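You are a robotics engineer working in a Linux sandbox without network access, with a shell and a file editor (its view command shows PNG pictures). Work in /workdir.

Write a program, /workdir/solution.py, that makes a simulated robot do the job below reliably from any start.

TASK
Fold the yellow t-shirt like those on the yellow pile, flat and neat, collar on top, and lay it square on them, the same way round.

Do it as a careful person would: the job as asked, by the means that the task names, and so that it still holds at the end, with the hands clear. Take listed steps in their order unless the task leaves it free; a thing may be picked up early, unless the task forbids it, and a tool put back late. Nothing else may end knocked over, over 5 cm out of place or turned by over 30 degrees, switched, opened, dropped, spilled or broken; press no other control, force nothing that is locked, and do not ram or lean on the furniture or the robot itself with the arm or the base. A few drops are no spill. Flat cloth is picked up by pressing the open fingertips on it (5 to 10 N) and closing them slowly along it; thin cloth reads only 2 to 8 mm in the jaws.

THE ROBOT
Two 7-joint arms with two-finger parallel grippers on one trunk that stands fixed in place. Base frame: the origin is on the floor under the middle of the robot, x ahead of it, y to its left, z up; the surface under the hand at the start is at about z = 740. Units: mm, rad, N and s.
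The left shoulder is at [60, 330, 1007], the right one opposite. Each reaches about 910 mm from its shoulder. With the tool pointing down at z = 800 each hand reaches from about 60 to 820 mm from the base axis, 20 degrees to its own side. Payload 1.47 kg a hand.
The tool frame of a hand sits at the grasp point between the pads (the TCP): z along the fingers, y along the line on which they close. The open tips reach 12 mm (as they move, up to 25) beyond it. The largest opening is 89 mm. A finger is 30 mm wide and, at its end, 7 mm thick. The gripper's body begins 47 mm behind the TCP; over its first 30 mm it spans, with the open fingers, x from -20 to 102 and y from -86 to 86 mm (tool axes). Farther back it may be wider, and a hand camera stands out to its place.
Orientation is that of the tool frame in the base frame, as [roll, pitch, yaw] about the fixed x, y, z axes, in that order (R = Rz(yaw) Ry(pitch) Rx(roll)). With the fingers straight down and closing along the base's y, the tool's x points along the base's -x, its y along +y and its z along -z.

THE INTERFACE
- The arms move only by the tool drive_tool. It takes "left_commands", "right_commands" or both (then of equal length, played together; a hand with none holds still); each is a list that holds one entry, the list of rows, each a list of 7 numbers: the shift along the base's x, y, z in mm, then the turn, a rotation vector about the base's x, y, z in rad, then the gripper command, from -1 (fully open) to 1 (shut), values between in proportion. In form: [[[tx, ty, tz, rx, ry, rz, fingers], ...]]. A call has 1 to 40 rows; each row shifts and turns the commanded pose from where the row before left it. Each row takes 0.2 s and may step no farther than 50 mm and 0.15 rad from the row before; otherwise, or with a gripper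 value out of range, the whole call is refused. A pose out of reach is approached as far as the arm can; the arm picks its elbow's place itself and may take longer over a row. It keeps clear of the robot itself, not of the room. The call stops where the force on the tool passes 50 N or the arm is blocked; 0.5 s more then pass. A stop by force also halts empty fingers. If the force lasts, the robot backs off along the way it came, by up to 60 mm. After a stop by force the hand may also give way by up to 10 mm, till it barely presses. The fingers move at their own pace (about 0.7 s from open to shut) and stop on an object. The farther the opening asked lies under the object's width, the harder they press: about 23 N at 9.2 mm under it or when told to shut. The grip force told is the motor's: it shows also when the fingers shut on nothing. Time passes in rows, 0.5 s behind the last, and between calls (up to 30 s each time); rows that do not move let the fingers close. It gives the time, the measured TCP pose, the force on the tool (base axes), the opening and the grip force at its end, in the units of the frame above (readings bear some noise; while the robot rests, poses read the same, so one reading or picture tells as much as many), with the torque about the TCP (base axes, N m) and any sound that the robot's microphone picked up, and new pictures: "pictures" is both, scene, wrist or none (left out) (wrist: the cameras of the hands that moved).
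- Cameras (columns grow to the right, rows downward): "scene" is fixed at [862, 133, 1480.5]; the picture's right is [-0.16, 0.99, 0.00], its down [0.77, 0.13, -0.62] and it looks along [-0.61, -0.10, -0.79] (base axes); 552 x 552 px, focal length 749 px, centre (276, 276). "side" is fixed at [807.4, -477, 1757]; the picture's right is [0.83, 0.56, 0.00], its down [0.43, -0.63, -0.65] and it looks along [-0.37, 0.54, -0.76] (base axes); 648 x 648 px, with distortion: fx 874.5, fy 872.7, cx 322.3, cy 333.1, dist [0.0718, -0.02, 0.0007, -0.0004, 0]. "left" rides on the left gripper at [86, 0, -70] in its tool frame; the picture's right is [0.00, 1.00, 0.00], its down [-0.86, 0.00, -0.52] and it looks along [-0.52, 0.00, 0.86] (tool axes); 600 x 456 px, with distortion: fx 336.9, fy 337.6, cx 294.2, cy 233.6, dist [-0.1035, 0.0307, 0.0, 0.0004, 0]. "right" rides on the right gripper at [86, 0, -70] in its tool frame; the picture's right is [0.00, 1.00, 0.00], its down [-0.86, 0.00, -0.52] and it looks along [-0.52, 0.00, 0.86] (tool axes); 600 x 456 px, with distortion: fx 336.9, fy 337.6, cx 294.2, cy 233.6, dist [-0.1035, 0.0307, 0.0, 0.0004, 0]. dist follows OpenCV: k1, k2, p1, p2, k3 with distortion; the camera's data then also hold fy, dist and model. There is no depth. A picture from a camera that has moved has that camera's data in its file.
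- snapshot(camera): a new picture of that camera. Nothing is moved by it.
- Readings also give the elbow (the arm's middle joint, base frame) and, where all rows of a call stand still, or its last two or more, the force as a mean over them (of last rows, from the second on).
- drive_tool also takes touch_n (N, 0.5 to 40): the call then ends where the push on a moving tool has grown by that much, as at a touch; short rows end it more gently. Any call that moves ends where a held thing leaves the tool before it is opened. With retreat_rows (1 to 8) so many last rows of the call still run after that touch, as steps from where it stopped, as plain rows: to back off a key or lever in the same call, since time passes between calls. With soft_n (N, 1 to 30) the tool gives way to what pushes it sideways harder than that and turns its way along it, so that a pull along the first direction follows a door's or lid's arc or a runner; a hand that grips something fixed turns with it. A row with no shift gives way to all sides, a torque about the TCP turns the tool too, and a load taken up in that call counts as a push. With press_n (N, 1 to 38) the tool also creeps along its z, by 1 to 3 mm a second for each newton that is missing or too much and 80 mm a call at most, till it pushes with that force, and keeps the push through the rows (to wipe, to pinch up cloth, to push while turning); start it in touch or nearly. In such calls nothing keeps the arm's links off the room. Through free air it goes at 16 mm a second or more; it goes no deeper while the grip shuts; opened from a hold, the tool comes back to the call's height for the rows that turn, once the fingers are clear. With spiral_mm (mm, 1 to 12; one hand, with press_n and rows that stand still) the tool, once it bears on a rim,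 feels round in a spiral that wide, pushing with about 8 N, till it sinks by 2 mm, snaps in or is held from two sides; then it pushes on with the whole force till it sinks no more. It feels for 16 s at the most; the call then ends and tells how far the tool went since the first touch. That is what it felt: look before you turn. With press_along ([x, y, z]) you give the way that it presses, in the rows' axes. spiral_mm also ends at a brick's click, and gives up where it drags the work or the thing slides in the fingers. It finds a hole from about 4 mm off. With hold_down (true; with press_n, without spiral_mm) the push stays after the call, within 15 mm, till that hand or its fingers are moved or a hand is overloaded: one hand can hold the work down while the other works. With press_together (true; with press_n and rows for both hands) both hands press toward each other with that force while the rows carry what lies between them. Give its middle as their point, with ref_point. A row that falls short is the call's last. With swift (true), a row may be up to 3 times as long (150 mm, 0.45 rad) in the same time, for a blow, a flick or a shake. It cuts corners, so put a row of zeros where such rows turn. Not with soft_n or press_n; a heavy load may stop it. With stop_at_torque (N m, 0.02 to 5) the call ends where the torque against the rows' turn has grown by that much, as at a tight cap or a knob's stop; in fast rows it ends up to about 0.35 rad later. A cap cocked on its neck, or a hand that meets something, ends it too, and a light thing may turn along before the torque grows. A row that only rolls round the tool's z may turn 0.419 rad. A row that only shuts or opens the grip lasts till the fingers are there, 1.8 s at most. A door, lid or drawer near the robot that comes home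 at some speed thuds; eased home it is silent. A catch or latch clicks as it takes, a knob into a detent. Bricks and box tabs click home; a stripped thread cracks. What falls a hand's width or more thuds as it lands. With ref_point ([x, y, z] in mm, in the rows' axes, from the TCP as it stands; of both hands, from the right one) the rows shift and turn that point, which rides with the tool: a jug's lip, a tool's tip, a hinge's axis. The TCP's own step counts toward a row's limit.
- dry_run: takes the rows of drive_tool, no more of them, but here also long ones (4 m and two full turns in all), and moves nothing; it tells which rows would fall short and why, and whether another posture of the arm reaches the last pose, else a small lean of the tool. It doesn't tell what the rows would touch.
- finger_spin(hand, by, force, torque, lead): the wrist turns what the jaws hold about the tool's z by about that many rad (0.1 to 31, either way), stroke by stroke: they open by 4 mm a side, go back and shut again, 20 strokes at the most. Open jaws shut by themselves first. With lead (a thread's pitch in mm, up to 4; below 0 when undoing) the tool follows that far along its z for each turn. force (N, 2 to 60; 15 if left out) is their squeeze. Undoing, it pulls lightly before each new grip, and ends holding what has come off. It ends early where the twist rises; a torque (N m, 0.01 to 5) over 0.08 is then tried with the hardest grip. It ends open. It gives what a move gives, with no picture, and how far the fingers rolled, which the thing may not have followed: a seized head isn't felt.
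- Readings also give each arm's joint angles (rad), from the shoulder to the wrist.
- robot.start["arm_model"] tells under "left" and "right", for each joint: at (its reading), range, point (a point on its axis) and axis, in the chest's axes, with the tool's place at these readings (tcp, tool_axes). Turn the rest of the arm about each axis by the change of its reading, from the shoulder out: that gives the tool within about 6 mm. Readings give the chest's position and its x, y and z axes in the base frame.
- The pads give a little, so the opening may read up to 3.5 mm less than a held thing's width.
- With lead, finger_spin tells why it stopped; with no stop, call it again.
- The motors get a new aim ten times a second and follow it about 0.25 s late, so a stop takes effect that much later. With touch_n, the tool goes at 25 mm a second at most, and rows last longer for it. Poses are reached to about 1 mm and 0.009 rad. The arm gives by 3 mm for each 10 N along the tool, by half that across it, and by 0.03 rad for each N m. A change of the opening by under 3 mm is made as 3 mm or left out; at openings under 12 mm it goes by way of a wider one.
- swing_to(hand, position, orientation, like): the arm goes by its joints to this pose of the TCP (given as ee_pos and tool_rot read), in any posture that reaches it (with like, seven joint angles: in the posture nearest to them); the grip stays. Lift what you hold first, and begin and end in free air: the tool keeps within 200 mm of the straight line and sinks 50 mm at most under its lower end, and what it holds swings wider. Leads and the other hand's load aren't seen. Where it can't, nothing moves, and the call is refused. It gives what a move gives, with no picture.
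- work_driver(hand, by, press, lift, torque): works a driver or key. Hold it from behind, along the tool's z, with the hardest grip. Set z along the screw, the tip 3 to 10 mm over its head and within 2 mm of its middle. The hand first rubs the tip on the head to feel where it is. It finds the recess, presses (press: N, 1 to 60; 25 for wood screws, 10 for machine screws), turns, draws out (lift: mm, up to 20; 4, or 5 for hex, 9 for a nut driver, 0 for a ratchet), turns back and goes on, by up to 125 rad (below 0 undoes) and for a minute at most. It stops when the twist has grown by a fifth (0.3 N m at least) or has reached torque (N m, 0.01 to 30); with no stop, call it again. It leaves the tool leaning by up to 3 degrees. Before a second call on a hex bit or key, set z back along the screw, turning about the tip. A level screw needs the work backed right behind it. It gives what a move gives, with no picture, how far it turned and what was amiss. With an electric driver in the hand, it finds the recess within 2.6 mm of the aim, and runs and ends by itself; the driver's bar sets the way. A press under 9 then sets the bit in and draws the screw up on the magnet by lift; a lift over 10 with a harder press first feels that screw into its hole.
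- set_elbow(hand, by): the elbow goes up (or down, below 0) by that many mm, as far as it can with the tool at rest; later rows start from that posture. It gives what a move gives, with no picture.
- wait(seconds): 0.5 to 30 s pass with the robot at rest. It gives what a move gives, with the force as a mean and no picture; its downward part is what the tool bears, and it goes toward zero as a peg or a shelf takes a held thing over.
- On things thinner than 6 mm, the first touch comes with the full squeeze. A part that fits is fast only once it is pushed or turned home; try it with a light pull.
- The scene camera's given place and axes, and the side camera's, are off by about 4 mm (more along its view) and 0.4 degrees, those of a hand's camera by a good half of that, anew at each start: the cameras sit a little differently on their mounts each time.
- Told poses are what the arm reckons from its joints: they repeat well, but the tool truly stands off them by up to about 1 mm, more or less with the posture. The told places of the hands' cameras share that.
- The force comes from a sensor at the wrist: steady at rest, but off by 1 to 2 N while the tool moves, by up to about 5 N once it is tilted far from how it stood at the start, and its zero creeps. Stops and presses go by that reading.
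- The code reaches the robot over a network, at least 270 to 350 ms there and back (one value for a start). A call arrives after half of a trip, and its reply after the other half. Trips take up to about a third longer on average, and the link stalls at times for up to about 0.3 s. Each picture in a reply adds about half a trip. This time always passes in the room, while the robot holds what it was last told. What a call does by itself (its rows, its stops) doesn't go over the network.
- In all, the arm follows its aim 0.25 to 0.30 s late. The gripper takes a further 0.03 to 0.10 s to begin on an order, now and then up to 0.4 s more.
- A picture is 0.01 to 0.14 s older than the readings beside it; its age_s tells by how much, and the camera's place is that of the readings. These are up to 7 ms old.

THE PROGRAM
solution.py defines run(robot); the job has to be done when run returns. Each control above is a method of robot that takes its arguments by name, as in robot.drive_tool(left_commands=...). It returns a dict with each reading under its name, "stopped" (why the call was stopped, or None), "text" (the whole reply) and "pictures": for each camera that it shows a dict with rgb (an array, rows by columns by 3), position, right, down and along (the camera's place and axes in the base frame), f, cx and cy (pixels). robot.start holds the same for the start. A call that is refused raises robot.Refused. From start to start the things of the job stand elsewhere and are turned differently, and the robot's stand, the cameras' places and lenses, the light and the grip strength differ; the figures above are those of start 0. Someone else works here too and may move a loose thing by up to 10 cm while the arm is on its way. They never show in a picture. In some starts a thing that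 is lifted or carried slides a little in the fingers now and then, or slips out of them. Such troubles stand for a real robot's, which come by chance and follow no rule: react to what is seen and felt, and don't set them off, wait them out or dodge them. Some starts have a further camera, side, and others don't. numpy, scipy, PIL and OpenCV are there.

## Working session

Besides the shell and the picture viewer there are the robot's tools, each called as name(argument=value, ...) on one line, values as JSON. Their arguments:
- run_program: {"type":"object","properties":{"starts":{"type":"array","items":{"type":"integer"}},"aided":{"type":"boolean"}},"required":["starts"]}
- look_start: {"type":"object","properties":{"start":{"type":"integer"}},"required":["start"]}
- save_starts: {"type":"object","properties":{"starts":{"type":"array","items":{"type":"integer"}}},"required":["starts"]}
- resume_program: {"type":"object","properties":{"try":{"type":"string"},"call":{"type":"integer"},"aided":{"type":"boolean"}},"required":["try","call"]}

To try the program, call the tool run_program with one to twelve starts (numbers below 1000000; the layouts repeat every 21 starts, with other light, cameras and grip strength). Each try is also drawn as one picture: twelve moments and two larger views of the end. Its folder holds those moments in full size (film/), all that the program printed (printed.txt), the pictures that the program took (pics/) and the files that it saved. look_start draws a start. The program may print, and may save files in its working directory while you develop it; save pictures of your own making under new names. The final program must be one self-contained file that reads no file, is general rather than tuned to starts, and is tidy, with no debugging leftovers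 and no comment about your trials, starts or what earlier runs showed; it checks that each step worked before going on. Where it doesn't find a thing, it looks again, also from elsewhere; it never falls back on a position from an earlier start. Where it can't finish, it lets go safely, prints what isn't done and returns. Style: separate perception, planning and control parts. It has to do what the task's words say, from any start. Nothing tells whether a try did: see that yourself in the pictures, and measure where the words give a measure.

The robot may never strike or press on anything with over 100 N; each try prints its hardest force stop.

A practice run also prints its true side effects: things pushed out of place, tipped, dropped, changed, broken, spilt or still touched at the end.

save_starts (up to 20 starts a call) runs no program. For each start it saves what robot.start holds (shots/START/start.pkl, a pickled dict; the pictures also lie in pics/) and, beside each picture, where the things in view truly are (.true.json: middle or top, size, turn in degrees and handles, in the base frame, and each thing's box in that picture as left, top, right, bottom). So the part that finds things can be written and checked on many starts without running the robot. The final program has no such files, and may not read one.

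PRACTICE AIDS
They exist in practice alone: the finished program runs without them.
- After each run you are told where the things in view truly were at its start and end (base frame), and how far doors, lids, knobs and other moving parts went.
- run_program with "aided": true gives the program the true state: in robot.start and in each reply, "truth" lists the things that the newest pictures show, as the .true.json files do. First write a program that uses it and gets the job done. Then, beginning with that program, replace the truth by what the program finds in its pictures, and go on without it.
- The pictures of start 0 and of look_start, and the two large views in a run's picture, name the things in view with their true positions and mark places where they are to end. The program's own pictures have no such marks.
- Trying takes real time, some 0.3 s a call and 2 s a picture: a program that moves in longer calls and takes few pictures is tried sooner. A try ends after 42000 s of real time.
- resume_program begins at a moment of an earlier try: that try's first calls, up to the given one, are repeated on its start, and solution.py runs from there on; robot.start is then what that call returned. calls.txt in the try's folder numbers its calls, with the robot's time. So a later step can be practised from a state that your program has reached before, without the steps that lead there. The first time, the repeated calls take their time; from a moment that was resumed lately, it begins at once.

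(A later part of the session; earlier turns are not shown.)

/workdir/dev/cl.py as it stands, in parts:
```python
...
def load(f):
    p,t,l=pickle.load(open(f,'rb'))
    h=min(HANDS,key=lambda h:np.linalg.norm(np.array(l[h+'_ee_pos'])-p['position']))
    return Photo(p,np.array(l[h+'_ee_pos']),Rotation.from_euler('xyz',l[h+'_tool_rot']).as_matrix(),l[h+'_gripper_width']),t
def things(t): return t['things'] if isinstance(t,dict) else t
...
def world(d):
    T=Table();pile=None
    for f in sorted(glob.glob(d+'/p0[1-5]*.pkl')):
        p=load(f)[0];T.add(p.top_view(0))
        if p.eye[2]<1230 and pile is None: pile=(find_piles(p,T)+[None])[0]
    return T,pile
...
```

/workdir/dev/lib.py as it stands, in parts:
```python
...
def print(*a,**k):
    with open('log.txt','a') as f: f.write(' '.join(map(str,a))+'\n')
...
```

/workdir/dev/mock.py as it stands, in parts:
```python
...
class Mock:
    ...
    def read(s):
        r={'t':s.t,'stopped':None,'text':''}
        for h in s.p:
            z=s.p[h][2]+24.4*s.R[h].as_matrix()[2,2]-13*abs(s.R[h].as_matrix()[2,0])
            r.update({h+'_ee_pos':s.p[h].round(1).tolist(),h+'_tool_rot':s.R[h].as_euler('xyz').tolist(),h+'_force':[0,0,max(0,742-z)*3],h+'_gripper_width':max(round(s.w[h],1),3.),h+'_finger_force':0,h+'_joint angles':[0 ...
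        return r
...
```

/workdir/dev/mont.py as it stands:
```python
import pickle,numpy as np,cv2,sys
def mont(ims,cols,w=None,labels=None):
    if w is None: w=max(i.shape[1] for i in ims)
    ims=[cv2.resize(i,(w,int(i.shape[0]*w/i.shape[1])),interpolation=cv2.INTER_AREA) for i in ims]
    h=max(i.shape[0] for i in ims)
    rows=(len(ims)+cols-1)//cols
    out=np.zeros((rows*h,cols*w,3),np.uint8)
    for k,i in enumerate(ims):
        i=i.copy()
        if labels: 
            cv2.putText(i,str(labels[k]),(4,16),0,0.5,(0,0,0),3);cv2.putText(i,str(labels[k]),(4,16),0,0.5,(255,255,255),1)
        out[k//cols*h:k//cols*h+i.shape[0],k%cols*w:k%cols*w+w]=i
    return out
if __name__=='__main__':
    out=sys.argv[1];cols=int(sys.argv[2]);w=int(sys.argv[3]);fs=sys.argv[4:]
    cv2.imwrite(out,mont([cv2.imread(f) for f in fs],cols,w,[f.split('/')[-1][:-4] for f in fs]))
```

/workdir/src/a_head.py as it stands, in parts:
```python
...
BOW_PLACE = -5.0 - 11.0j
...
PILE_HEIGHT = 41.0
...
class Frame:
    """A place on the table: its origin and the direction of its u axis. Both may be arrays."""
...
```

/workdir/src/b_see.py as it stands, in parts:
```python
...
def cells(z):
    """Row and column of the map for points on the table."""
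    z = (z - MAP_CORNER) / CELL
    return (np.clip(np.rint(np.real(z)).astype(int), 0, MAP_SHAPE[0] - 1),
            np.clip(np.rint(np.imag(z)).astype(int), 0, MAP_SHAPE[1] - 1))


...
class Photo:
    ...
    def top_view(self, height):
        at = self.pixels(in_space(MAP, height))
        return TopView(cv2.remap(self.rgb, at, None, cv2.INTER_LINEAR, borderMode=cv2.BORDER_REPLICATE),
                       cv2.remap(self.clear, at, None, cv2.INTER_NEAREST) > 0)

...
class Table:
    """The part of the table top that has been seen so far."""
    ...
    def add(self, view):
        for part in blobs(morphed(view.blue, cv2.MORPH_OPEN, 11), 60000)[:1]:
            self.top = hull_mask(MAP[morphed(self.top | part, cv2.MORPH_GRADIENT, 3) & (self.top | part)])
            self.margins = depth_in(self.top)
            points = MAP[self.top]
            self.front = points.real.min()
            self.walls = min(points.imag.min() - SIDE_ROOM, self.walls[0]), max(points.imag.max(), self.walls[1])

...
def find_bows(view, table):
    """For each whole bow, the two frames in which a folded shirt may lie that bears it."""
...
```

```bash
cd /workdir; cat src/e_job.py
```

```text
# ======================================================================================
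# The job
# ======================================================================================

LOOK_HEIGHT, CLOSE_HEIGHT = 570.0, 440.0


class Job:
    """Looks at the shirt, takes the step that its state calls for, and looks again."""

    def __init__(self, robot):
        self.table = Table()
        self.arms = Arms(robot, self.table)
        self.plan = None
        self.cloth = None
        self.near = 550 + 100j  # where to look for the shirt
        self.meant = None       # the form that the last fold was to give
        self.passes = []        # the holds by which the shirt has been spread
        self.last_grips = []    # where the hands last laid it down
        self.setbacks = 0       # in a row
        self.home = None        # where the pile stood before it was slid
        self.top = None         # how the shirt lies on the pile, in the pile's frame, once it does

    # ---- looking

    def photo_of(self, target, height=LOOK_HEIGHT):
        """A picture from above; the other hand keeps out of the way."""
        hand = looking_hand(self.table, target, height)
        self.arms.travel({h: look_pose(h, target, height) if h == hand else rest_pose(h) for h in HANDS}, WIDE_OPEN)
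        self.arms.drive({hand: [np.zeros(6)]})
        photo = self.arms.photo(hand)
        self.table.add(photo.top_view(0))
        return photo

    def survey(self):
        """Find the table and the pile, and roughly the shirt."""
        for hand in HANDS:
            self.arms.swing(hand, look_pose(hand, 540 + 0.88j * SHOULDERS[hand].imag, LOOK_HEIGHT))
        photos = [self.arms.photo(hand) for hand in HANDS]
        for photo in photos:
            self.table.add(photo.top_view(0))
        for target in (720 - 400j, 720 + 0j, 720 + 400j, 450 - 550j, 450 + 550j, 400 + 0j):
            piles = [pile for photo in photos for pile in find_piles(photo, self.table)]
            if piles:
                break
            photos.append(self.photo_of(target))
        else:
            raise Setback("the pile is not to be seen")
        self.plan = Planner(self.table, piles[0])
        cloth = Cloth(photos, self.table, self.plan.pile)
        self.near = cloth.middle if cloth.found else self.near

    def pile_in(self, photo):
        """The pile as this picture shows it, or None."""
        if self.top:
            seen = find_top(photo, self.table, self.plan.pile)
            return seen and Frame(seen.world(self.top.local(0)), seen.turn / self.top.turn)
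        return next((pile for pile in find_piles(photo, self.table) if abs(pile.origin - self.plan.pile.origin) < 140), None)

    def find_pile(self):
        """Look at the pile again, as it may have been moved; gives False if something covers it."""
        for height in (CLOSE_HEIGHT, LOOK_HEIGHT):
            pile = self.pile_in(self.photo_of(self.plan.pile.origin, height))
            if pile is not None:
                self.plan.pile = pile
                return True
        return False

    def look(self):
        """See the whole shirt, from more places if one picture does not show all of it."""
        photos, target = [], self.near
        elsewhere = [450 + 0j, 500 + 400j, 500 - 400j, 800 + 200j, 800 - 200j]
        while len(photos) < 6:
            photos.append(self.photo_of(target))
            self.cloth = Cloth(photos, self.table, self.plan.pile)
            if not self.cloth.found:
                target = elsewhere[(len(photos) - 1) % len(elsewhere)]
            elif len(self.cloth.unseen) >= 5:
                target = (self.cloth.unseen[len(self.cloth.unseen) // 2] + self.cloth.middle) / 2
            else:
                break
        if self.cloth.found:
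            self.near = self.cloth.middle

    # ---- taking hold and letting go

    def inset(self):
        """How far inside its edge the cloth is taken; it varies after a setback."""
        return P["fold_inset"] + 6.0 * (self.setbacks % 3)

    def hover(self, stance, opening):
        idle = {hand: rest_pose(hand) for hand in HANDS if hand not in stance}
        above = {hand: raised(stance, HOVER + 60, 30 * unit(SHOULDERS[hand] - pose.point))[hand] for hand, pose in stance.items()}
        self.arms.travel({**above, **idle}, opening)
        self.arms.follow([raised(stance, HOVER)])

    def take(self, stance, opening=PINCH_OPEN, thickness=5.0, shift=0j):
        """Pinch the cloth, after a look from close by that it still lies there."""
        self.hover(stance, opening)
        if not all(self.cloth.still_at(self.arms.photo(hand), pose.point) for hand, pose in stance.items()):
            raise Setback("the shirt has been moved")
        self.arms.pinch(stance, opening, thickness, shift)

    def put_down(self, hand, avoid=None):
        """Lay what one hand holds on a free part of the table."""
        pose, spot = self.arms.pose(hand), self.plan.free_spot(hand, avoid)
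        along = 1j * unit(spot - SHOULDERS[hand]) * np.sign(SHOULDERS[hand].imag)
        above = {hand: spot - 100 * along}, 430.0
        route = [({hand: pose.point}, max(pose.height, 200.0), 1)]
        route += glide(route[0][:2], above) + glide(above, ({hand: spot + 100 * along}, 50.0))
        self.near, self.meant = spot, None
        _, stances = self.plan.carry({hand: pose}, route)
        if stances:
            self.arms.follow(stances, 35)
        self.arms.lift([hand])

    def let_go(self):
        """Put down whatever still hangs in the fingers, and lift the open hands."""
        holding = [hand for hand in HANDS if self.arms.holds(hand) and self.arms.pose(hand).height > 130][:1]
        others = [hand for hand in HANDS if hand not in holding]
        with suppress(Setback, self.arms.robot.Refused):
            self.arms.lift(others)
            for hand in holding:
                self.arms.follow([{other: rest_pose(other) for other in others}])
                self.put_down(hand)
        with suppress(Setback, self.arms.robot.Refused):
            self.arms.lift(HANDS)

    def fetch(self, points, height=0.0, avoid=None):
        """Take the shirt with one hand at whichever of these points suits best, and put it on a free spot."""
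        cost, stance = cheapest(self.plan.pinch({hand: point}, {hand: unit(point - SHOULDERS[hand])}, height, nearest=NEAREST_HEAP)
                                for hand in HANDS for point in points)
        if not np.isfinite(cost):
            raise Setback("the shirt is out of reach")
        self.hover(stance, P["tip_open"])
        self.arms.pinch(stance, P["tip_open"], 25.0)
        self.passes, self.last_grips = [], []
        self.put_down(*stance, avoid)

    # ---- sliding the pile

    def slide_pile(self, wish):
        """Slide the pile to where it serves a wish clearly better; gives False if it stays."""
        home = self.home or self.plan.pile
        way = self.plan.push(wish, home, self.cloth if self.cloth.found and not self.top else None)
        if way is None:
            return False
        hand, push = way
        note("push", hand, push.start, push.pile(1.0))
        stances = [{hand: pose} for pose in push.poses(hand, 9)]
        self.hover(stances[0], WIDE_OPEN)
        self.home, self.plan.pile = home, push.pile(0.5)
        self.arms.push(stances)
        self.plan.pile = push.pile(1.0)
        return True

    def return_pile(self):
        """Slide the pile towards where it stood; gives True once it is there."""
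        if self.home is None:
            return True
        self.find_pile()
        note("home", self.plan.pile, self.home)
        if self.plan.pile.is_near(self.home, 25, 0.2):
            return True
        if not self.top:
            self.look()
            if self.cloth.found and self.cloth.depth(Push(self.plan.pile, self.home).swept()).max() > -20:
                self.fetch(self.cloth.inner_points(), avoid=self.home)
                return False
        slid = self.slide_pile(lambda piles: (piles.off(self.home)[0] / 15) ** 2 + (piles.off(self.home)[1] / 0.15) ** 2)
        return not slid and self.plan.pile.is_near(self.home, 45, 0.45)

    # ---- spreading

    def holds(self):
        """The holds that the shirt offers, by the hem first and then by the shoulders."""
        cloth, inset, holds = self.cloth, self.inset(), {}
        if self.meant:
            corners = np.array([cloth.corner_grip(self.meant.frame, side, inset + 5 + 1j * inset) for side in (1, -1)])
            return {"hem": hem_hold(self.meant.frame.world(corners), inset, 0.0)} if abs(corners[0] - corners[1]) > 100 else {}
        face = -1 if cloth.face_up else 1
        hem = cloth.hem(self.last_grips if self.passes[-1:] == ["tips"] else ())
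        if hem is not None:
            corners = np.array(hem) + unit(hem[0] - hem[1]) * both_sides(-inset - 5 + 1j * inset)
            holds["hem"] = hem_hold(corners[::face], inset, 20.0)
        neck = cloth.neck(hem)
        for arc in SHOULDER_ARCS if neck else ():
            index = cloth.onward(neck[0], np.array([1, -1]) * (arc - neck[1]))
            holds["shoulders"] = shoulder_hold((cloth.along(index) + inset * cloth.inward(index))[::face], arc, inset)
            if self.table.margin(holds["shoulders"].grips).min() > 20:
                break
        return holds

    def spread(self, flat):
        """Lift the shirt by the best hold that it offers and lay it down flatter.

        Hem and shoulders take turns, as each takes out the tucks that the other keeps in.
        """
        holds = self.holds()
        for name in sorted(holds, key=lambda name: self.passes[-1:] == [name]):
            if self.passes[-2:] != 2 * [name] or flat:
                cost, site, stance, flight, descent = self.plan.spreading(holds[name])
                note("way", name, cost, site)
                if np.isfinite(cost):
                    note("chosen", name)
                    self.take(stance)
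                    self.passes.append(name)
                    return self.lay(holds[name], site, flight, descent)
        stances = self.far_tips() if self.passes[-3:] != 3 * ["tips"] else None
        return self.shake_out(stances) if stances else self.fetch(self.cloth.inner_points())

    def far_tips(self):
        """The stances that take and lift two corners of the outline, far apart and far from the last grips; or None."""
        cloth, plan = self.cloth, self.plan
        tips = cloth.along(cloth.tips(0.55))
        grips = tips + (self.inset() + 2) * unit(cloth.middle - tips)
        merits = [0.05 * np.sum(np.abs(MAP[cloth.mask] - tip) < 40) + 0.5 * min((abs(tip - grip) for grip in self.last_grips), default=0)
                  for tip in tips]
        ways = []
        for i, j in permutations(range(len(tips)), 2):
            span = abs(grips[i] - grips[j])
            cost = 15 * plan.pair_cost(grips[i], grips[j]) - min(span, 300) - merits[i] - merits[j]
            if span > 150 and np.isfinite(cost) and min(abs(grips[i] - SHOULDERS["left"]), abs(grips[j] - SHOULDERS["right"])) > NEAREST_HEAP:
                ways.append((cost, span, {"left": grips[i], "right": grips[j]}))
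        for _, span, points in sorted(ways, key=lambda way: way[0])[:8]:
            rise = plan.rise(points, span, 490.0)
            apart = plan.rise(points, 440.0, 490.0)[-1][:2]
            _, stances = plan.handle(points, unit(points["left"] - points["right"]), rise + [(*apart, 1)], nearest=NEAREST_HEAP)
            if stances:
                return stances[:-1]
        return None

    def shake_out(self, stances):
        """Lift the shirt by two corners of its outline, stretch it and lay it down."""
        self.take(stances[0], P["tip_open"], 8.0)
        self.passes.append("tips")
        self.meant = None
        self.arms.carry(stances[1:], 35)
        hold = loose_hold(self.stretch(stances[-1]) / 2)
        cost, site, flight, descent = self.plan.spreading_held(hold, self.arms.stance())
        note("tips", cost, site, float(hold.place.real))
        if not np.isfinite(cost):
            raise Setback("there is no room to lay the shirt down")
        self.plan.tried.append(site)
        self.lay(hold, site, flight, descent)

    def stretch(self, stance):
        """Draw the hands apart until the cloth is taut; gives how far apart they may be."""
        middle = (stance["left"].point + stance["right"].point) / 2
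        apart = {"left": raised(stance, 0, middle + 255j - stance["left"].point)["left"],
                 "right": raised(stance, 0, middle - 255j - stance["right"].point)["right"]}
        taut = self.arms.follow([apart], 5, touch=2.4)
        if not all(self.arms.holds(hand) for hand in HANDS):
            raise Setback("the cloth slipped out of the fingers")
        return abs(self.arms.pose("left").point - self.arms.pose("right").point) - (14 if taut else 0)

    def lay(self, hold, site, flight, descent):
        """Let the hanging shirt touch the table with its lower end, and draw it out flat."""
        self.near, self.meant = site.world(hold.footprint.mean()), None
        self.arms.carry(flight, [35] * (len(flight) - 1) + [20])
        self.arms.carry(descent, P["pace"])
        self.arms.release(descent[-1], site.turn * hold.lead, P["sweep"])
        self.last_grips = [pose.point for pose in descent[-1].values()]

    # ---- folding

    def next_folds(self, form):
        """The folds that may come next, with the forms that they give."""
        cloth, frame, inset = self.cloth, form.frame, self.inset()
        if len(form.folded) == 2:
            return [(cross_fold([cloth.corner_grip(frame, side, inset + 4 + 1j * inset) for side in (1, -1)]), form)]
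        return [(side_fold(side, cloth.corner_grip(frame, side, inset + 18j), cloth.sleeve_grip(frame, side, inset + 3)),
                 replace(form, folded=form.folded + (side,))) for side in (1, -1) if side not in form.folded]

    def fold(self, form):
        """Make the next fold; gives False if the hands cannot make all that are to come where the shirt lies."""
        ways = [(*self.plan.fold(fold, form.frame), fold, meant) for fold, meant in self.next_folds(form)]
        note("folds", [way[0] for way in ways])
        cost, stances, fold, meant = max(ways, key=lambda way: way[0])
        if not form.folded:
            cost += self.plan.fold(USUAL_FOLDS[-1], form.frame)[0] + self.plan.hold_cost(form.frame, USUAL_SPINE, 1)
        if not np.isfinite(cost):
            return False
        across = form.frame.turn * fold.across
        self.take(stances[0], thickness=5.0 + 2.5 * len(form.folded) * (len(form.folded) - 1), shift=across * PINCH_OPEN / 2)
        self.meant = meant
        self.arms.carry(stances[1:], 15)
        self.arms.release(stances[-1], across, fold.stroke)
        return True

    # ---- laying it on the pile

    def deliver(self, form):
        """Lift the folded shirt by its spine and lay it on the pile; gives False if it is out of reach."""
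        frame = self.cloth.middle_line(form)
        grips = np.array([self.cloth.corner_grip(frame, side, 22 + 1j * (self.inset() + 2)) for side in (1, -1)])
        cost, pinch, flight, descent = self.plan.delivery(frame, grips, form.length)
        note("delivery", cost)
        if not np.isfinite(cost):
            return False
        self.take(pinch[0], P["spine_open"], 20.0)
        self.arms.carry(flight, 30)
        self.meant, self.passes = None, []
        if self.pile_moved():
            over = self.plan.landing(grips, form.length)[0]
            now = {hand: pose.point for hand, pose in flight[-1].items()}, over[1]
            _, descent = self.plan.carry(flight[-1], glide(now, over) + self.plan.descent(grips, form.length))
            if not descent:
                raise Setback("the pile has been moved out of reach")
        self.arms.carry(descent, 15)
        self.arms.release(descent[-1], -1j * self.plan.pile.turn, P["sweep"])
        return True

    def pile_moved(self):
        """Whether the cameras of the hands that hang over the pile see it in a new place."""
        piles = [pile for pile in (self.pile_in(self.arms.photo(hand)) for hand in HANDS) if pile is not None]
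        note("piles", [self.plan.pile.local(pile.origin) for pile in piles])
        moved = bool(piles) and all(abs(pile.origin - self.plan.pile.origin) > 12 for pile in piles)
        if moved:
            self.plan.pile = Frame(np.mean([pile.origin for pile in piles]), unit(np.mean([pile.turn for pile in piles])))
        return moved

    def lies_on_pile(self):
        """Whether the shirt on top of the pile shows its print in the right place and keeps within the edges."""
        pile = self.plan.pile
        for height in (CLOSE_HEIGHT, LOOK_HEIGHT):
            photo = self.photo_of(pile.origin, height)
            top = find_top(photo, self.table, pile)
            if top:
                off, askew = pile.local(top.origin), np.angle(top.turn / pile.turn)
                note("top", off, float(np.degrees(askew)), [overhang(photo, self.table, pile, a) for a in (0, 4, 8, 12)])
                if (abs(off.real) < 15 and -5 < off.imag < 30 and abs(askew) < 0.12 and overhang(photo, self.table, pile, 8) < 150
                        or P.get("halt")):
                    self.top = Frame(off, top.turn / pile.turn)
                return self.top is not None
        return False

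    def take_off_pile(self):
        self.fetch(self.plan.pile.world(np.array([0, 50j, -50j])), PILE_HEIGHT)

    # ---- one step after the other

    def advance(self):
        """Look, and take the next step; gives True once the shirt lies on the pile."""
        if self.plan is None:
            self.survey()
        self.find_pile()
        self.look()
        if not self.cloth.found:
            self.take_off_pile()
            return False
        form = self.cloth.form(self.meant)
        note("form", *([form.frame, form.length, str(list(form.folded) or {})] if form else []))
        if form is not None and not self.cloth.face_up and self.setbacks < 4:
            if not form.doubled:
                if self.fold(form):
                    return False
            elif self.slide_pile(self.plan.landing_cost):
                return False
            elif self.deliver(form):
                if self.lies_on_pile():
                    return True
                self.take_off_pile()
                return False
        if form and not self.cloth.face_up:
            self.plan.tried.append(form.frame)
        if self.setbacks % 3 == 2 or self.meant and len(self.meant.folded) == 2 and self.cloth.area < 60000:
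            self.fetch(self.cloth.inner_points())
        elif self.setbacks or not self.slide_pile(self.plan.room_cost):
            self.spread(form is not None and not form.folded)
        return False

    def repeat(self, step, most):
        """Take a step again and again, also after setbacks, until it tells that its work is done."""
        self.setbacks = 0
        for _ in range(most):
            try:
                if step():
                    return True
                self.setbacks = 0
            except (Setback, self.arms.robot.Refused) as trouble:
                print("Setback:", trouble)
                self.setbacks += 1
                self.let_go()
        return False


def run(robot):
    job = Job(robot)
    folded = job.repeat(job.advance, P["rounds"])
    returned = job.repeat(job.return_pile, 8)
    if not folded:
        print("Not done: the shirt does not lie folded on the pile.")
    if not returned:
        print("Not done: the pile does not stand where it stood.")
    if folded and returned:
        print("Done: the shirt lies folded on the pile.")
```

```bash
cd /workdir; sed -n 276,298p src/c_plan.py; cat /tmp/ed.py; cat dev/x_common.py; ls dev; ls; cat /tmp/t.py; cat dev/cache.py
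```

```text
        cost = cost + strain + penalty(-room[:, 2:].min(1), -20, -5) + 0.3 * penalty(-by_pile[:, :2].min(1), -2, 3)
        best = np.argsort(cost)[:30]
        return [Pose(poses.point, poses.height, poses.yaw[i], poses.lean[i]) for i in best], balls[best], cost[best]

    @staticmethod
    def stance(choices):
        """The cost and the best pose for each hand out of its options, with the arms clear of each other."""
        if len(choices) == 1:
            (hand, (poses, _, cost)), = choices.items()
            return cost[0], {hand: poses[0]}
        (lefts, a, cost_a), (rights, b, cost_b) = choices["left"], choices["right"]
        gaps = cdist(a.reshape(-1, 3), b.reshape(-1, 3)).reshape(*a.shape[:2], *b.shape[:2]) - RADII[:, None, None] - RADII
        cost = cost_a[:, None] + cost_b + penalty(-gaps.min((1, 3)), -60, -22)
        i, j = np.unravel_index(np.argmin(cost), cost.shape)
        return cost[i, j], {"left": lefts[i], "right": rights[j]}

    def pinch(self, points, ridges, height=0.0, askew=1.3, nearest=290.0):
        """The cost and the stance of pinching up pleats, with the cameras on the sides that the ridges point to."""
        turns, tilts = (a.ravel() for a in np.meshgrid(BEARINGS[np.abs(np.angle(BEARINGS)) < askew + 0.1],
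                                                       [-0.2, 0.0, 0.2, 0.35, 0.5, 0.65, 0.8]))
        cost = (turns.imag / 0.7) ** 2 + ((tilts - 0.3) / 0.9) ** 2
        return self.stance({hand: self.options(hand, Pose(point, height, ridges[hand] * turns, ridges[hand] * turns * tilts),
                                               cost + 0.5 * penalty(-self.table.margin(point), -35, -14)
def sub(f,a,b,n=1):
    s=open('src/'+f).read(); assert s.count(a)>=1 and (n==0 or s.count(a)==n),(f,a,s.count(a)); open('src/'+f,'w').write(s.replace(a,b))
def between(f,a,b,new):
    s=open('src/'+f).read(); i=s.index(a); j=s.index(b,i); open('src/'+f,'w').write(s[:i]+new+s[j:])
def truth_line(job):
    t=job.arms.robot.snapshot(camera="scene").get("truth") or []
    t=t["things"] if isinstance(t,dict) else t
    for x in t:
        if "school" in x["name"]:
            loc=lambda q:_short(complex(job.plan.pile.local(complex(*q[:2]))))
            note("TRUTH corners",*[loc(q) for q in x["corners"]],"own",*[loc(q) for q in x["own_corners"]],"neck",loc(x["neck"]),"top",float(x["top_z"]))
def side_views(job):
    pile=job.plan.pile
    for hand in HANDS:
        other=[h for h in HANDS if h!=hand][0]
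        with suppress(Setback):
            d=unit(pile.origin-SHOULDERS[hand])
            job.arms.travel({other:rest_pose(other),hand:Pose(pile.origin-d*130,130.,d,d*1.0)},WIDE_OPEN)
            job.arms.photo(hand)
def resumed(robot,meant,rounds):
    job=Job(robot); job.meant=meant; job.passes=["shoulders"]
    job.near=meant.frame.world(-150j) if meant else job.near
    job.repeat(job.advance,rounds)
    truth_line(job)
    return job
ba.py
build.sh
cache.py
cl.py
e1.py
e2.py
e3.py
e4.py
e5.py
e6.py
fd.py
feas.py
fin.py
hooks.py
lay.py
lib.py
mock.py
mock_script.py
mont.py
msum.sh
ov.py
pk.py
pl.py
pp.py
sheet.py
show.py
src_v1
src_v2
src_v3
src_v4
src_v5
stack.py
sum.sh
t10.py
t11.py
t16.py
t2.py
t3.py
t4.py
t5.py
t6.py
t7.py
t8.py
t9.py
t_pile.py
t_see.py
t_tip.py
top.py
tr.py
v0.py
v1.py
v2.py
v3.py
v4.py
v5.py
v6.py
v7.py
v8.py
v9.py
x1.py
x3.py
x_common.py
xb.sh
__pycache__
dev
pics
runs
shots
solution.py
src
start0
view
exec(open('dev/cl.py').read())
res=[]
for d in sorted(glob.glob('runs/022_*')+glob.glob('runs/020_*')):
    T,_=world(d);txt=open(d+'/log.txt').read().split('\n')
    fs=[next(x.split()[2] for x in txt[i:] if 'snap' in x) for i,l in enumerate(txt) if '> find_pile' in l]
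    out=[]
    for f in fs[::3]+fs[-2:]:
        ph,t=load(f'{d}/{f}.pkl');view=ph.top_view(PILE_HEIGHT)
        tp=[x for x in things(t) if x['name'].startswith('folded')]
        for ways in find_bows(view,T):
            w=[np.percentile(view.warmth[cells(fr.world(LETTERING))],15) for fr in ways]
            fr=ways[int(np.argmin(w))];ref=np.median(view.warmth[view.yellow])
            err=np.degrees(np.angle(fr.turn/np.exp(1j*np.radians(tp[0]['yaw'])))) if tp else np.nan
            out.append('%s %.0f:%.2f/%.2f'%(f[:4].strip('_'),err,min(w)/ref,max(w)/ref))
    print(d[5:],' '.join(out))
"""cache every look of the given runs as (name, Cloth, truth, rgb) in /tmp/looks.pkl"""
exec(open('dev/cl.py').read())
import os
old=pickle.load(open('/tmp/looks.pkl','rb')) if os.path.exists('/tmp/looks.pkl') else {}
for run in sys.argv[1:]:
  for d in sorted(glob.glob(f'runs/{run}_start*')):
    try: W=world(d)
    except Exception as e: continue
    if W[1] is None: continue
    L=looks(d)
    for k in range(1,len(L)):
        if not L[k]: continue
        c,ph=cloth(d,k,W)
        if not c.found: continue
        t=load(L[k][0])[1];s=[x for x in things(t or []) if 'school' in x['name']]
        v={a:b for a,b in vars(c).items() if a not in('tree','depths')};v['mask']=np.packbits(c.mask)
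        old[f'{run}/{d.split("start")[1]}/{k}']=(v,s[0] if s else None,L[k])
pickle.dump(old,open('/tmp/looks.pkl','wb'));print(len(old))
```

```bash
cd /workdir; cat dev/mock.py; cat dev/msum.sh dev/sum.sh; nproc; ls tries 2>/dev/null | tail -30
```

```text
"""Kinematic stand-in for the robot: catches coding errors and tries the planner. The cloth is a picture that a script replaces."""
import sys,pickle,os,numpy as np,cv2
from scipy.spatial.transform import Rotation as Rot
LAY={0:(370,549,94,739,-244,-61,-626),1:(270,412,-12,474,-332,-69,-760),2:(270,519,5,520,-234,-65,-636),3:(420,612,36,668,-254,-64,-686),4:(416,685,267,666,-83,-121,-376),5:(320,529,17,649,-370,-73,-690),6:(318,506,222,587,-122,-121,-432),7:(270,425,92,571,-250,-73,-640),8:(315,528,194,523,-263,-105,-540),9:(370,514,199,553,-150,-75,-400),10:(268,499,291,518,-25,-88,-378),11:(275,523,223,532,-122,-69,-420),12:(366,516,330,594,60,-78,-378),13:(220,393,39,519,-392,-64,-674),14:(270,454,303,582,-54,-115,-380),15:(220,413,165,578,-73,-56,-474),16:(215,391,120,521,-201,-95,-600),17:(222,389,-152,585,-488,-118,-882),18:(416,619,-165,660,-584,-120,-878),19:(422,660,253,668,37,-114,-378)}
class Refused(Exception): pass
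class Mock:
    Refused=Refused
    def __init__(s,k,g):
        s.g=g;s.L=LAY[k];s.start=pickle.load(open(f'/workdir/shots/{k}/start.pkl','rb'));s.start.pop('truth',None)
        s.p={h:np.array(s.start[h+'_ee_pos']) for h in('left','right')};s.R={h:Rot.from_euler('xyz',s.start[h+'_tool_rot']) for h in s.p};s.w={h:88.7 for h in s.p};s.t=0
        s.pile=g['Frame'](s.L[3]+1j*s.L[4],np.exp(1j*np.radians(s.L[5])))
        s.poly=s.L[1]+1j*s.L[2]+np.exp(-1j*.9)*np.array([141,100*np.exp(.5j),75j,138*np.exp(2.63j),85*np.exp(3.3j),112*np.exp(-2.8j),112*np.exp(-2.6j),108*np.exp(-2.3j),106*np.exp(-1.4j),90*np.exp(-1j),113*np.exp(-.62j),100*np.exp(-.4j),140*np.exp(-.15j)])
        s.bow=None;s.packet=None
    def read(s):
        r={'t':s.t,'stopped':None,'text':''}
        for h in s.p:
            z=s.p[h][2]+24.4*s.R[h].as_matrix()[2,2]-13*abs(s.R[h].as_matrix()[2,0])
            r.update({h+'_ee_pos':s.p[h].round(1).tolist(),h+'_tool_rot':s.R[h].as_euler('xyz').tolist(),h+'_force':[0,0,max(0,742-z)*3],h+'_gripper_width':max(round(s.w[h],1),3.),h+'_finger_force':0,h+'_joint angles':[0]*7,h+'_elbow':[60,330 if h=='left' else -330,1300]})
        return r
    def swing_to(s,hand,position,orientation,like=None): s.p[hand]=np.array(position);s.R[hand]=Rot.from_euler('xyz',orientation);s.t+=3;return s.read()
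    def wait(s,seconds): s.t+=seconds;return s.read()
    def drive_tool(s,**k):
        n=set()
        if k.get('touch_n')==2.4:
            m=(s.p['left']+s.p['right'])/2;s.p['left']=m+[0,202,0];s.p['right']=m-[0,202,0];return dict(s.read(),stopped='touch')
        for h in s.p:
            for r in k.get(h+'_commands',[[]])[0]:
                assert np.linalg.norm(r[:3])<=50 and np.linalg.norm(r[3:6])<=.15 and abs(r[6])<=1,r
                s.p[h]=s.p[h]+r[:3];s.R[h]=Rot.from_rotvec(r[3:6])*s.R[h];s.w[h]=(1-r[6])*44.5
            if h+'_commands' in k: n.add(len(k[h+'_commands'][0]))
        assert len(n)==1 and 1<=max(n)<=40
        s.t+=.2*max(n)+.8;return s.read()
    def snapshot(s,camera):
        if camera=='scene': return {'pictures':{camera:{}}}
        R=s.R[camera].as_matrix();pic=dict(position=s.p[camera]+R@[86,0,-70],right=R@[0,1,0],down=R@[-.856,0,-.517],along=R@[-.517,0,.856],f=337.,cx=300.,cy=228.)
        def px(z,h):
            d=np.stack([z.real,z.imag,0*z.real+740+h],-1)-pic['position'];zz=np.maximum(d@pic['along'],20)
            return np.stack([d@pic['right']/zz*337+300,d@pic['down']/zz*337+228],-1).round().astype(np.int32)
        im=np.zeros((456,600,3),np.uint8);u,v=np.meshgrid((np.arange(600)-300)/337,(np.arange(456)-228)/337)
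        r=u[...,None]*pic['right']+v[...,None]*pic['down']+pic['along'];P=pic['position']+r*((740-pic['position'][2])/np.minimum(r[...,2:],-1e-3))
        im[:]=(200,120,80);im[(P[...,0]>s.L[0])&(P[...,0]<s.L[0]+860)&(P[...,1]>s.L[6])&(P[...,1]<s.L[6]+1380)]=(100,130,170)
        Y=(220,185,80);bow=np.array([0+3j,34+24j,34-24j,-3j,-34-24j,-34+24j])*.88+0j
        def folded(F,h):
            cv2.fillPoly(im,[px(F.world(s.g['box'](89+108j)),h)],Y);cv2.fillPoly(im,[px(F.world(bow-5-11j),h)],(220,100,70));cv2.fillPoly(im,[px(F.world(s.g['box'](45+5j)-65j),h)],(150,140,90))
        cv2.fillPoly(im,[px(s.pile.world(s.g['box'](89+108j)),0)],Y);folded(s.pile,41)
        if s.packet is not None: folded(s.packet,60)
        elif s.poly is not None: cv2.fillPoly(im,[px(s.poly,4)],Y)
        if s.bow is not None: cv2.fillPoly(im,[px(s.bow.world(bow-117j),4)],(220,100,70))
        pic['rgb']=im;return {'pictures':{camera:pic},'stopped':None,'text':''}
if __name__=='__main__':
    src=open('/workdir/solution.py').read();script=open('/workdir/dev/mock_script.py').read()
    for k in map(int,sys.argv[1:]):
        os.makedirs(f'/tmp/mock/{k}',exist_ok=True);os.chdir(f'/tmp/mock/{k}');os.system('rm -f *')
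        g={'__name__':'__main__'};exec(compile(src,'solution.py','exec'),g);m=Mock(k,g);g['M']=m;exec(script,g);import time;t0=time.time();g['run'](m);print(k,'cpu',round(time.time()-t0),'t',round(m.t),open('log.txt').read().count('!!'),'setbacks')
for k in ${@:-$(seq 0 19)}; do echo -n "$k: "; grep -E "way |tips |folds|delivery|!!|Error|> fetch|top |push |wish|home " /tmp/mock/$k/log.txt | sed -E 's/^ +//; s/way //; s/shoulders/sh/; s/delivery /d/; s/folds /f/; s/([0-9]\.[0-9])[0-9]+/\1/g; s/F\[\(([-0-9]+),([-0-9]+)\) ([-0-9]+)\]/\1,\2@\3/g; s/wish [0-9]+ ([0-9.]+) \1$/./; s/^top.*/top/' | tr '\n' ';' | cut -c1-560; echo; done
for d in $(ls -d runs/$1_start* | sort -V); do echo -n "${d##*start}: "; grep -E "variant|^ *way |^ *tips |^form|^ *folds|^ *delivery|!! (take|spread|fold|deliver|let_go|look|fetch|find_pile|push)|> fetch|^ *push |^ *home |^ *top |Error" $d/log.txt | grep -v "snap" | sed -E 's/^ +//; s/way //; s/shoulders/sh/; s/delivery /d/; s/folds /f/; s/left/L/; s/right/R/; s/Setback//; s/([0-9]\.[0-9])[0-9]+/\1/g; s/the shirt has been //; s/^form$/|/; s/^form/|/; s/; the commanded.*//; s/a move was stopped: stopped in//; s/F\[\(([-0-9]+),([-0-9]+)\) ([-0-9]+)\]/@\3/g; s/ None//' | tr '\n' ';' | cut -c1-${2:-520}; echo " $(grep -oE 't=[0-9.]+/[0-9]+' $d/log.txt | tail -1)"; done
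2
```

```bash
cd /workdir; cat dev/cl.py; cat dev/pp.py; ls runs | tr '\n' ' '; python - <<'E'
exec(open('dev/cl.py').read())
ph,t=load(sorted(glob.glob('runs/022_start54/p0*'))[2]); print(things(t))
E
```

```text
"""shared loader for offline work on a run's looks"""
import sys,pickle,glob,time,re
sys.path.insert(0,'dev')
exec(''.join(open(f).read() for f in sorted(glob.glob('src/[a-c]_*.py'))))
from mont import mont
def note(*a): pass
def load(f):
    p,t,l=pickle.load(open(f,'rb'))
    h=min(HANDS,key=lambda h:np.linalg.norm(np.array(l[h+'_ee_pos'])-p['position']))
    return Photo(p,np.array(l[h+'_ee_pos']),Rotation.from_euler('xyz',l[h+'_tool_rot']).as_matrix(),l[h+'_gripper_width']),t
def things(t): return t['things'] if isinstance(t,dict) else t
def looks(d):
    groups=[];ind=None
    for l in open(d+'/log.txt'):
        i=len(l)-len(l.lstrip())
        if ind is not None and i<=ind: ind=None
        if re.match(r'\s*> (look|inspect|lies_on_pile)\b',l) and ind is None: groups.append([]);ind=i
        elif ind is not None and 'snap' in l: groups[-1].append(d+'/'+l.split()[2]+'.pkl')
    return groups
def world(d):
    T=Table();pile=None
    for f in sorted(glob.glob(d+'/p0[1-5]*.pkl')):
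        p=load(f)[0];T.add(p.top_view(0))
        if p.eye[2]<1230 and pile is None: pile=(find_piles(p,T)+[None])[0]
    return T,pile
def cloth(d,k,W=None):
    T,pile=W or world(d);ph=[load(f)[0] for f in looks(d)[k]]
    for p in ph: T.add(p.top_view(0))
    return Cloth(ph,T,pile),ph
def draw(ph,F,half,s,lines=(),dots=(),c0=0,h=4):
    L=c0+np.arange(-half.real,half.real,1/s)[None,:]+1j*np.arange(half.imag,-half.imag,-1/s)[:,None]
    im=cv2.remap(ph.rgb,ph.pixels(in_space(F.world(L),h)),None,cv2.INTER_CUBIC).clip(0,255).astype(np.uint8)[...,::-1].copy()
    px=lambda z:np.stack([(F.local(z)-c0+half).real*s,(-(F.local(z)-c0)+half*1).imag*s],-1).round().astype(np.int32)
    for l,col in lines: cv2.polylines(im,[px(l)],False,col,1)
    for z in dots: cv2.circle(im,tuple(map(int,px(z))),3,(0,0,255),-1)
    return im
def cached():
    out={}
    for n,(v,t,f) in pickle.load(open('/tmp/looks.pkl','rb')).items():
        c=Cloth.__new__(Cloth);c.__dict__.update(v);c.mask=np.unpackbits(v['mask'])[:MAP.size].reshape(MAP_SHAPE)>0;c.depths=depth_in(c.mask);c.tree=cKDTree(pairs(c.outline));out[n]=(c,t,f)
    return out
def pile_at(d,k,T,default):
    """the pile as last seen before look k"""
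    n=int(looks(d)[k][0].split('/')[-1][1:].split('_')[0])
    for m in range(n-1,max(n-3,0),-1):
        for f in glob.glob(f'{d}/p{m:02d}_*.pkl'):
            if 'scene' in f: continue
            ph=load(f)[0]
            if ph.eye[2]>1150:
                p=find_piles(ph,T)
                if p and abs(p[0].origin-complex(*ph.eye[:2]))<260: return p[0]
    return default
def cloth(d,k,W=None):
    T,pile=W or world(d);ph=[load(f)[0] for f in looks(d)[k]]
    for p in ph: T.add(p.top_view(0))
    return Cloth(ph,T,pile_at(d,k,T,pile)),ph
"""pp.py cols width run/pNN ... : raw pictures"""
import sys,pickle,glob,cv2,numpy as np
sys.path.insert(0,'dev')
from mont import mont
ims=[];lab=[]
for a in sys.argv[3:]:
    for f in sorted(glob.glob('runs/'+a+'*.pkl')):
        ims.append(pickle.load(open(f,'rb'))[0]['rgb'][...,::-1].copy());lab.append(f[5:-4])
cv2.imwrite('view/a.png',mont(ims,int(sys.argv[1]),int(sys.argv[2]),lab))
002_start1 003_start0 004_start0 004_start11 004_start8 004_start9 005_start0 005_start1 005_start13 005_start16 005_start17 005_start18 005_start5 005_start7 006_start5 007_start1 008_start1 009_start0 009_start10 009_start12 009_start13 009_start15 009_start17 009_start18 009_start19 009_start2 009_start3 009_start4 009_start6 010_start0 010_start1 010_start13 010_start15 010_start16 010_start17 010_start18 010_start2 010_start3 010_start5 010_start7 010_start8 011_start0 011_start1 011_start10 011_start13 011_start16 011_start17 011_start18 011_start2 011_start3 011_start5 011_start7 011_start8 012_start7 013_start7 014_start0 014_start1 014_start10 014_start13 014_start15 014_start17 014_start18 014_start3 014_start4 014_start5 014_start6 014_start9 015_start12 015_start18 016_start1 016_start10 016_start13 016_start14 016_start17 016_start18 016_start19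 016_start3 016_start5 016_start6 016_start7 016_start9 017_start1 018_start1 018_start13 018_start16 018_start2 018_start7 018_start8 019_start0 019_start13 019_start18 019_start19 019_start3 019_start4 019_start9 020_start21 020_start24 020_start26 020_start31 020_start33 020_start39 021_start21 022_start25 022_start34 022_start35 022_start36 022_start40 022_start54 023_start25 [{'name': 'yellow school t-shirt', 'centre': [516.0, 330.0, 766.0], 'corners': [[624.0, 249.0, 747.0], [538.0, 442.0, 748.0], [401.0, 354.0, 745.0], [462.0, 245.0, 771.0]], 'top_z': 813.0, 'own_corners': [[534.0, 325.0, 741.0], [495.0, 379.0, 741.0], [469.0, 412.0, 745.0], [589.0, 263.0, 741.0]], 'lies_open': 0.24, 'neck': [504.0, 444.0, 741.0]}, {'name': 'folded yellow t-shirt', 'centre': [594.0, 60.0, 771.0], 'size': [189.0, 229.0, 21.0], 'yaw': -78.0, 'tilt': 0, 'foot_top_z': [761.0, 782.0]}, {'name': 'folded yellow t-shirt', 'centre': [596.0, 58.0, 750.0], 'size': [189.0, 229.0, 21.0], 'yaw': -81.0, 'tilt': 0, 'foot_top_z': [738.0, 762.0]}]
```

```bash
cd /workdir; cat > /tmp/pd.py <<'E'
exec(open('dev/cl.py').read())
LAY={0:-61,1:-69,2:-65,3:-64,4:-121,5:-73,6:-121,7:-73,8:-105,9:-75,10:-88,11:-69,12:-78,13:-64,14:-115,15:-56,16:-95,17:-118,18:-120,19:-114}
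G=np.arange(-100,101,2)[None,:]+1j*np.arange(124,-125,-2)[:,None]
seen=set();out=[]
for d in sorted(glob.glob('runs/0[012]*_start*'),reverse=True):
    k=int(d.split('start')[1])
    if k in seen or d.startswith('runs/023') or d.startswith('runs/021'): continue
    fs=sorted(glob.glob(d+'/p0[1-5]_*.pkl'))
    if len(fs)<4: continue
    try:
        T=Table();ph=[load(f)[0] for f in fs]
    except Exception as e: continue
    seen.add(k)
    for p in ph: T.add(p.top_view(0))
    for f,p in zip(fs,ph):
        view=p.top_view(PILE_HEIGHT)
        for ways in find_bows(view,T):
            fr=min(ways,key=lambda w:abs(np.angle(w.turn/np.exp(1j*np.radians(LAY[k%21])))))
            if abs(np.angle(fr.turn/np.exp(1j*np.radians(LAY[k%21]))))>0.2: continue
            c=fr.world(BOW_PLACE);F=Frame(c,fr.turn)
            out.append((f,p.eye[2]-740,view.rgb[cells(F.world(G))],view.seen[cells(F.world(G))]))
pickle.dump(out,open('/tmp/piles.pkl','wb'));print(len(out),len(seen))
E
python /tmp/pd.py; python - <<'E'
import pickle,numpy as np,cv2,sys
sys.path.insert(0,'/workdir/dev')
from mont import mont
o=pickle.load(open('/tmp/piles.pkl','rb'))
ims=[x[2].clip(0,255).astype(np.uint8)[...,::-1].copy() for x in o[:48]]
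cv2.imwrite('/workdir/view/a.png',mont(ims,12,130,[x[0].split('start')[1][:-9]+' %d'%x[1] for x in o[:48]]))
E
```

```text
106 32
```

View /workdir/view/a.png

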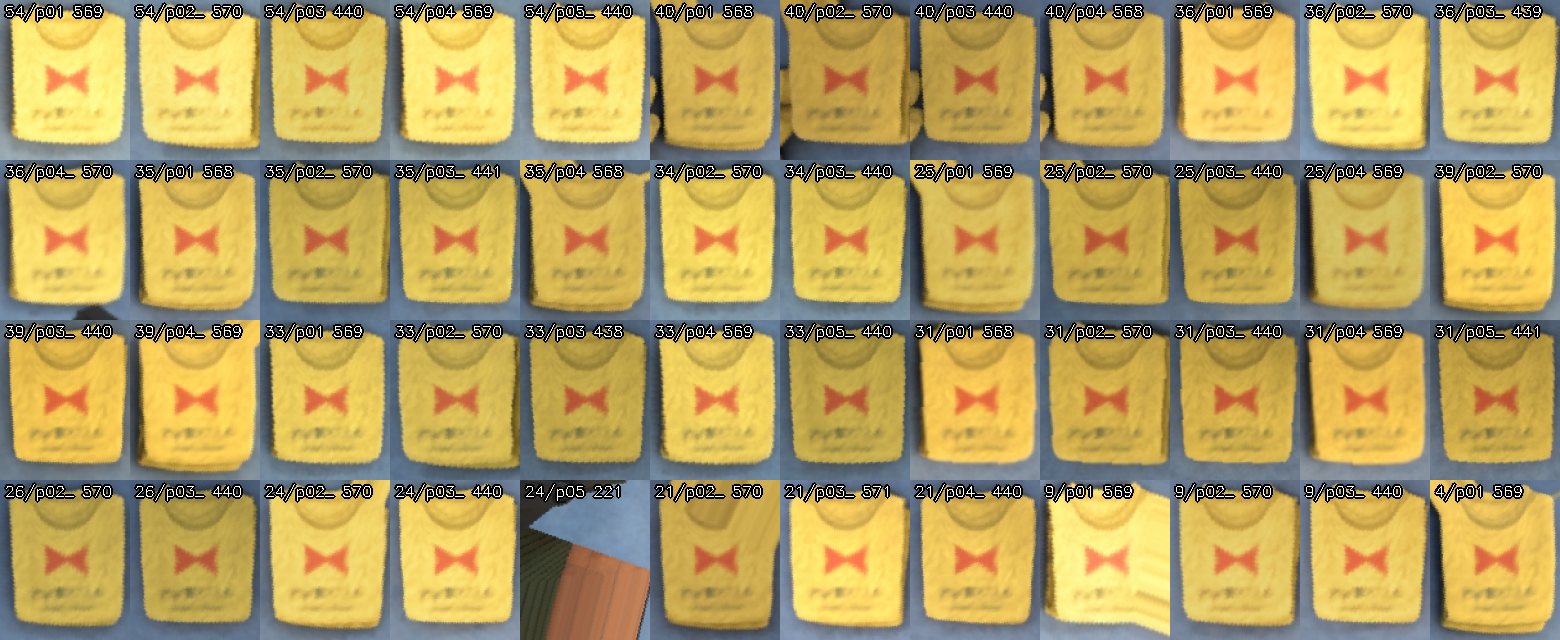

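```bash
cd /workdir; cat > /tmp/pd2.py <<'E'
import pickle,numpy as np,cv2
o=[x for x in pickle.load(open('/tmp/piles.pkl','rb')) if x[1]>350]
G=np.arange(-100,101,2)[None,:]+1j*np.arange(124,-125,-2)[:,None]
def feats(rgb):
    r,g,b=np.moveaxis(rgb,-1,0)+1
    return dict(warm=(r-b)/(r+b),red=np.log(r),rb=np.log(np.maximum(r-b,1)),rgb2=np.log(np.maximum(r+g-2*b,1)))
M=np.mean([feats(x[2])['red']-np.median(feats(x[2])['red']) for x in o],0)
cv2.imwrite('view/a.png',cv2.resize(np.clip(200+M*600,0,255).astype(np.uint8),None,fx=5,fy=5))
print(np.round(M[:,25:76].mean(1)[::2]*100).astype(int).tolist()); print(G[::2,0].imag.astype(int).tolist())
for (u0,u1,v0,v1) in [(-45,55,-65,-41),(-45,55,-60,-44),(-50,50,-62,-42),(-15,35,-60,-46)]:
  m=(G.real>=u0)&(G.real<=u1)&(G.imag>=v0)&(G.imag<=v1);f=m[::-1,::-1]
  for k in('warm','red','rb','rgb2'):
    for nm,fn in(('p15',lambda a:np.percentile(a,15)),('mean',np.mean),('p10-p85',lambda a:np.percentile(a,10)-np.percentile(a,85))):
      d=np.array([fn(feats(x[2])[k][f])-fn(feats(x[2])[k][m]) for x in o if x[3][m].mean()>.9 and x[3][f].mean()>.9])
      print((u0,u1,v0,v1),k,nm,len(d),'min %.3f p5 %.3f med %.3f sd %.3f z %.1f'%(d.min(),np.percentile(d,5),np.median(d),d.std(),d.mean()/d.std()))
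E
python /tmp/pd2.py
```

```text
[-86, -90, -84, -66, -26, -8, -9, -11, -8, -4, -3, -3, -4, -5, -6, -7, -7, -7, -5, 0, 4, 5, 5, 5, 5, 5, 5, 5, 4, 3, 3, 3, 3, 4, 4, 5, 6, 7, 6, 6, 7, 6, 0, -6, -7, -5, 1, 4, 4, 0, -5, 1, 6, 6, 4, -7, -45, -60, -66, -71, -70, -67, -64]
[124, 120, 116, 112, 108, 104, 100, 96, 92, 88, 84, 80, 76, 72, 68, 64, 60, 56, 52, 48, 44, 40, 36, 32, 28, 24, 20, 16, 12, 8, 4, 0, -4, -8, -12, -16, -20, -24, -28, -32, -36, -40, -44, -48, -52, -56, -60, -64, -68, -72, -76, -80, -84, -88, -92, -96, -100, -104, -108, -112, -116, -120, -124]
(-45, 55, -65, -41) warm p15 101 min -0.029 p5 -0.000 med 0.040 sd 0.017 z 1.9
(-45, 55, -65, -41) warm mean 101 min 0.005 p5 0.014 med 0.033 sd 0.009 z 3.5
(-45, 55, -65, -41) warm p10-p85 101 min -0.098 p5 -0.066 med 0.025 sd 0.036 z 0.2
(-45, 55, -65, -41) red p15 101 min -0.176 p5 -0.131 med -0.048 sd 0.040 z -1.3
(-45, 55, -65, -41) red mean 101 min -0.126 p5 -0.076 med -0.013 sd 0.031 z -0.5
(-45, 55, -65, -41) red p10-p85 101 min -0.075 p5 -0.061 med -0.024 sd 0.020 z -1.2
(-45, 55, -65, -41) rb p15 101 min -0.085 p5 -0.043 med 0.041 sd 0.036 z 1.0
(-45, 55, -65, -41) rb mean 101 min -0.075 p5 -0.017 med 0.040 sd 0.029 z 1.3
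(-45, 55, -65, -41) rb p10-p85 101 min -0.095 p5 -0.035 med 0.065 sd 0.042 z 1.3
(-45, 55, -65, -41) rgb2 p15 101 min -0.108 p5 -0.051 med 0.031 sd 0.035 z 0.7
(-45, 55, -65, -41) rgb2 mean 101 min -0.083 p5 -0.027 med 0.034 sd 0.029 z 1.0
(-45, 55, -65, -41) rgb2 p10-p85 101 min -0.040 p5 -0.007 med 0.050 sd 0.027 z 1.7
(-45, 55, -60, -44) warm p15 101 min -0.039 p5 -0.005 med 0.042 sd 0.022 z 1.6
(-45, 55, -60, -44) warm mean 101 min 0.004 p5 0.018 med 0.038 sd 0.010 z 3.6
(-45, 55, -60, -44) warm p10-p85 101 min -0.108 p5 -0.076 med 0.026 sd 0.039 z 0.2
(-45, 55, -60, -44) red p15 101 min -0.157 p5 -0.100 med -0.025 sd 0.039 z -0.8
(-45, 55, -60, -44) red mean 101 min -0.099 p5 -0.055 med 0.004 sd 0.030 z 0.1
(-45, 55, -60, -44) red p10-p85 101 min -0.064 p5 -0.044 med -0.013 sd 0.021 z -0.6
(-45, 55, -60, -44) rb p15 101 min -0.065 p5 -0.009 med 0.070 sd 0.038 z 1.7
(-45, 55, -60, -44) rb mean 101 min -0.039 p5 0.015 med 0.061 sd 0.027 z 2.3
(-45, 55, -60, -44) rb p10-p85 101 min -0.098 p5 -0.016 med 0.081 sd 0.046 z 1.6
(-45, 55, -60, -44) rgb2 p15 101 min -0.084 p5 -0.015 med 0.063 sd 0.034 z 1.6
(-45, 55, -60, -44) rgb2 mean 101 min -0.048 p5 0.004 med 0.056 sd 0.027 z 2.0
(-45, 55, -60, -44) rgb2 p10-p85 101 min -0.039 p5 0.012 med 0.069 sd 0.030 z 2.2
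(-50, 50, -62, -42) warm p15 101 min -0.040 p5 -0.011 med 0.040 sd 0.023 z 1.4
(-50, 50, -62, -42) warm mean 101 min 0.003 p5 0.014 med 0.034 sd 0.009 z 3.4
(-50, 50, -62, -42) warm p10-p85 101 min -0.109 p5 -0.076 med 0.024 sd 0.039 z 0.1
(-50, 50, -62, -42) red p15 101 min -0.170 p5 -0.108 med -0.031 sd 0.038 z -1.0
(-50, 50, -62, -42) red mean 101 min -0.107 p5 -0.058 med 0.001 sd 0.030 z -0.1
(-50, 50, -62, -42) red p10-p85 101 min -0.070 p5 -0.056 med -0.020 sd 0.021 z -1.0
(-50, 50, -62, -42) rb p15 101 min -0.073 p5 -0.021 med 0.056 sd 0.038 z 1.3
(-50, 50, -62, -42) rb mean 101 min -0.053 p5 0.006 med 0.053 sd 0.026 z 1.9
(-50, 50, -62, -42) rb p10-p85 101 min -0.119 p5 -0.049 med 0.068 sd 0.048 z 1.2
(-50, 50, -62, -42) rgb2 p15 101 min -0.090 p5 -0.020 med 0.049 sd 0.034 z 1.2
(-50, 50, -62, -42) rgb2 mean 101 min -0.061 p5 -0.004 med 0.047 sd 0.026 z 1.7
(-50, 50, -62, -42) rgb2 p10-p85 101 min -0.049 p5 -0.017 med 0.053 sd 0.031 z 1.6
(-15, 35, -60, -46) warm p15 101 min -0.006 p5 0.025 med 0.067 sd 0.020 z 3.2
(-15, 35, -60, -46) warm mean 101 min 0.019 p5 0.028 med 0.047 sd 0.012 z 4.0
(-15, 35, -60, -46) warm p10-p85 101 min -0.102 p5 -0.057 med 0.056 sd 0.044 z 0.9
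(-15, 35, -60, -46) red p15 101 min -0.122 p5 -0.041 med 0.017 sd 0.040 z 0.4
(-15, 35, -60, -46) red mean 101 min -0.170 p5 -0.105 med -0.032 sd 0.039 z -0.9
(-15, 35, -60, -46) red p10-p85 101 min 0.046 p5 0.054 med 0.095 sd 0.021 z 4.4
(-15, 35, -60, -46) rb p15 101 min 0.032 p5 0.085 med 0.164 sd 0.041 z 3.9
(-15, 35, -60, -46) rb mean 101 min -0.100 p5 -0.019 med 0.047 sd 0.041 z 1.1
(-15, 35, -60, -46) rb p10-p85 101 min -0.030 p5 0.092 med 0.253 sd 0.069 z 3.5
(-15, 35, -60, -46) rgb2 p15 101 min 0.010 p5 0.078 med 0.149 sd 0.037 z 3.9
(-15, 35, -60, -46) rgb2 mean 101 min -0.111 p5 -0.033 med 0.035 sd 0.038 z 0.8
(-15, 35, -60, -46) rgb2 p10-p85 101 min 0.056 p5 0.139 med 0.228 sd 0.044 z 5.2
```

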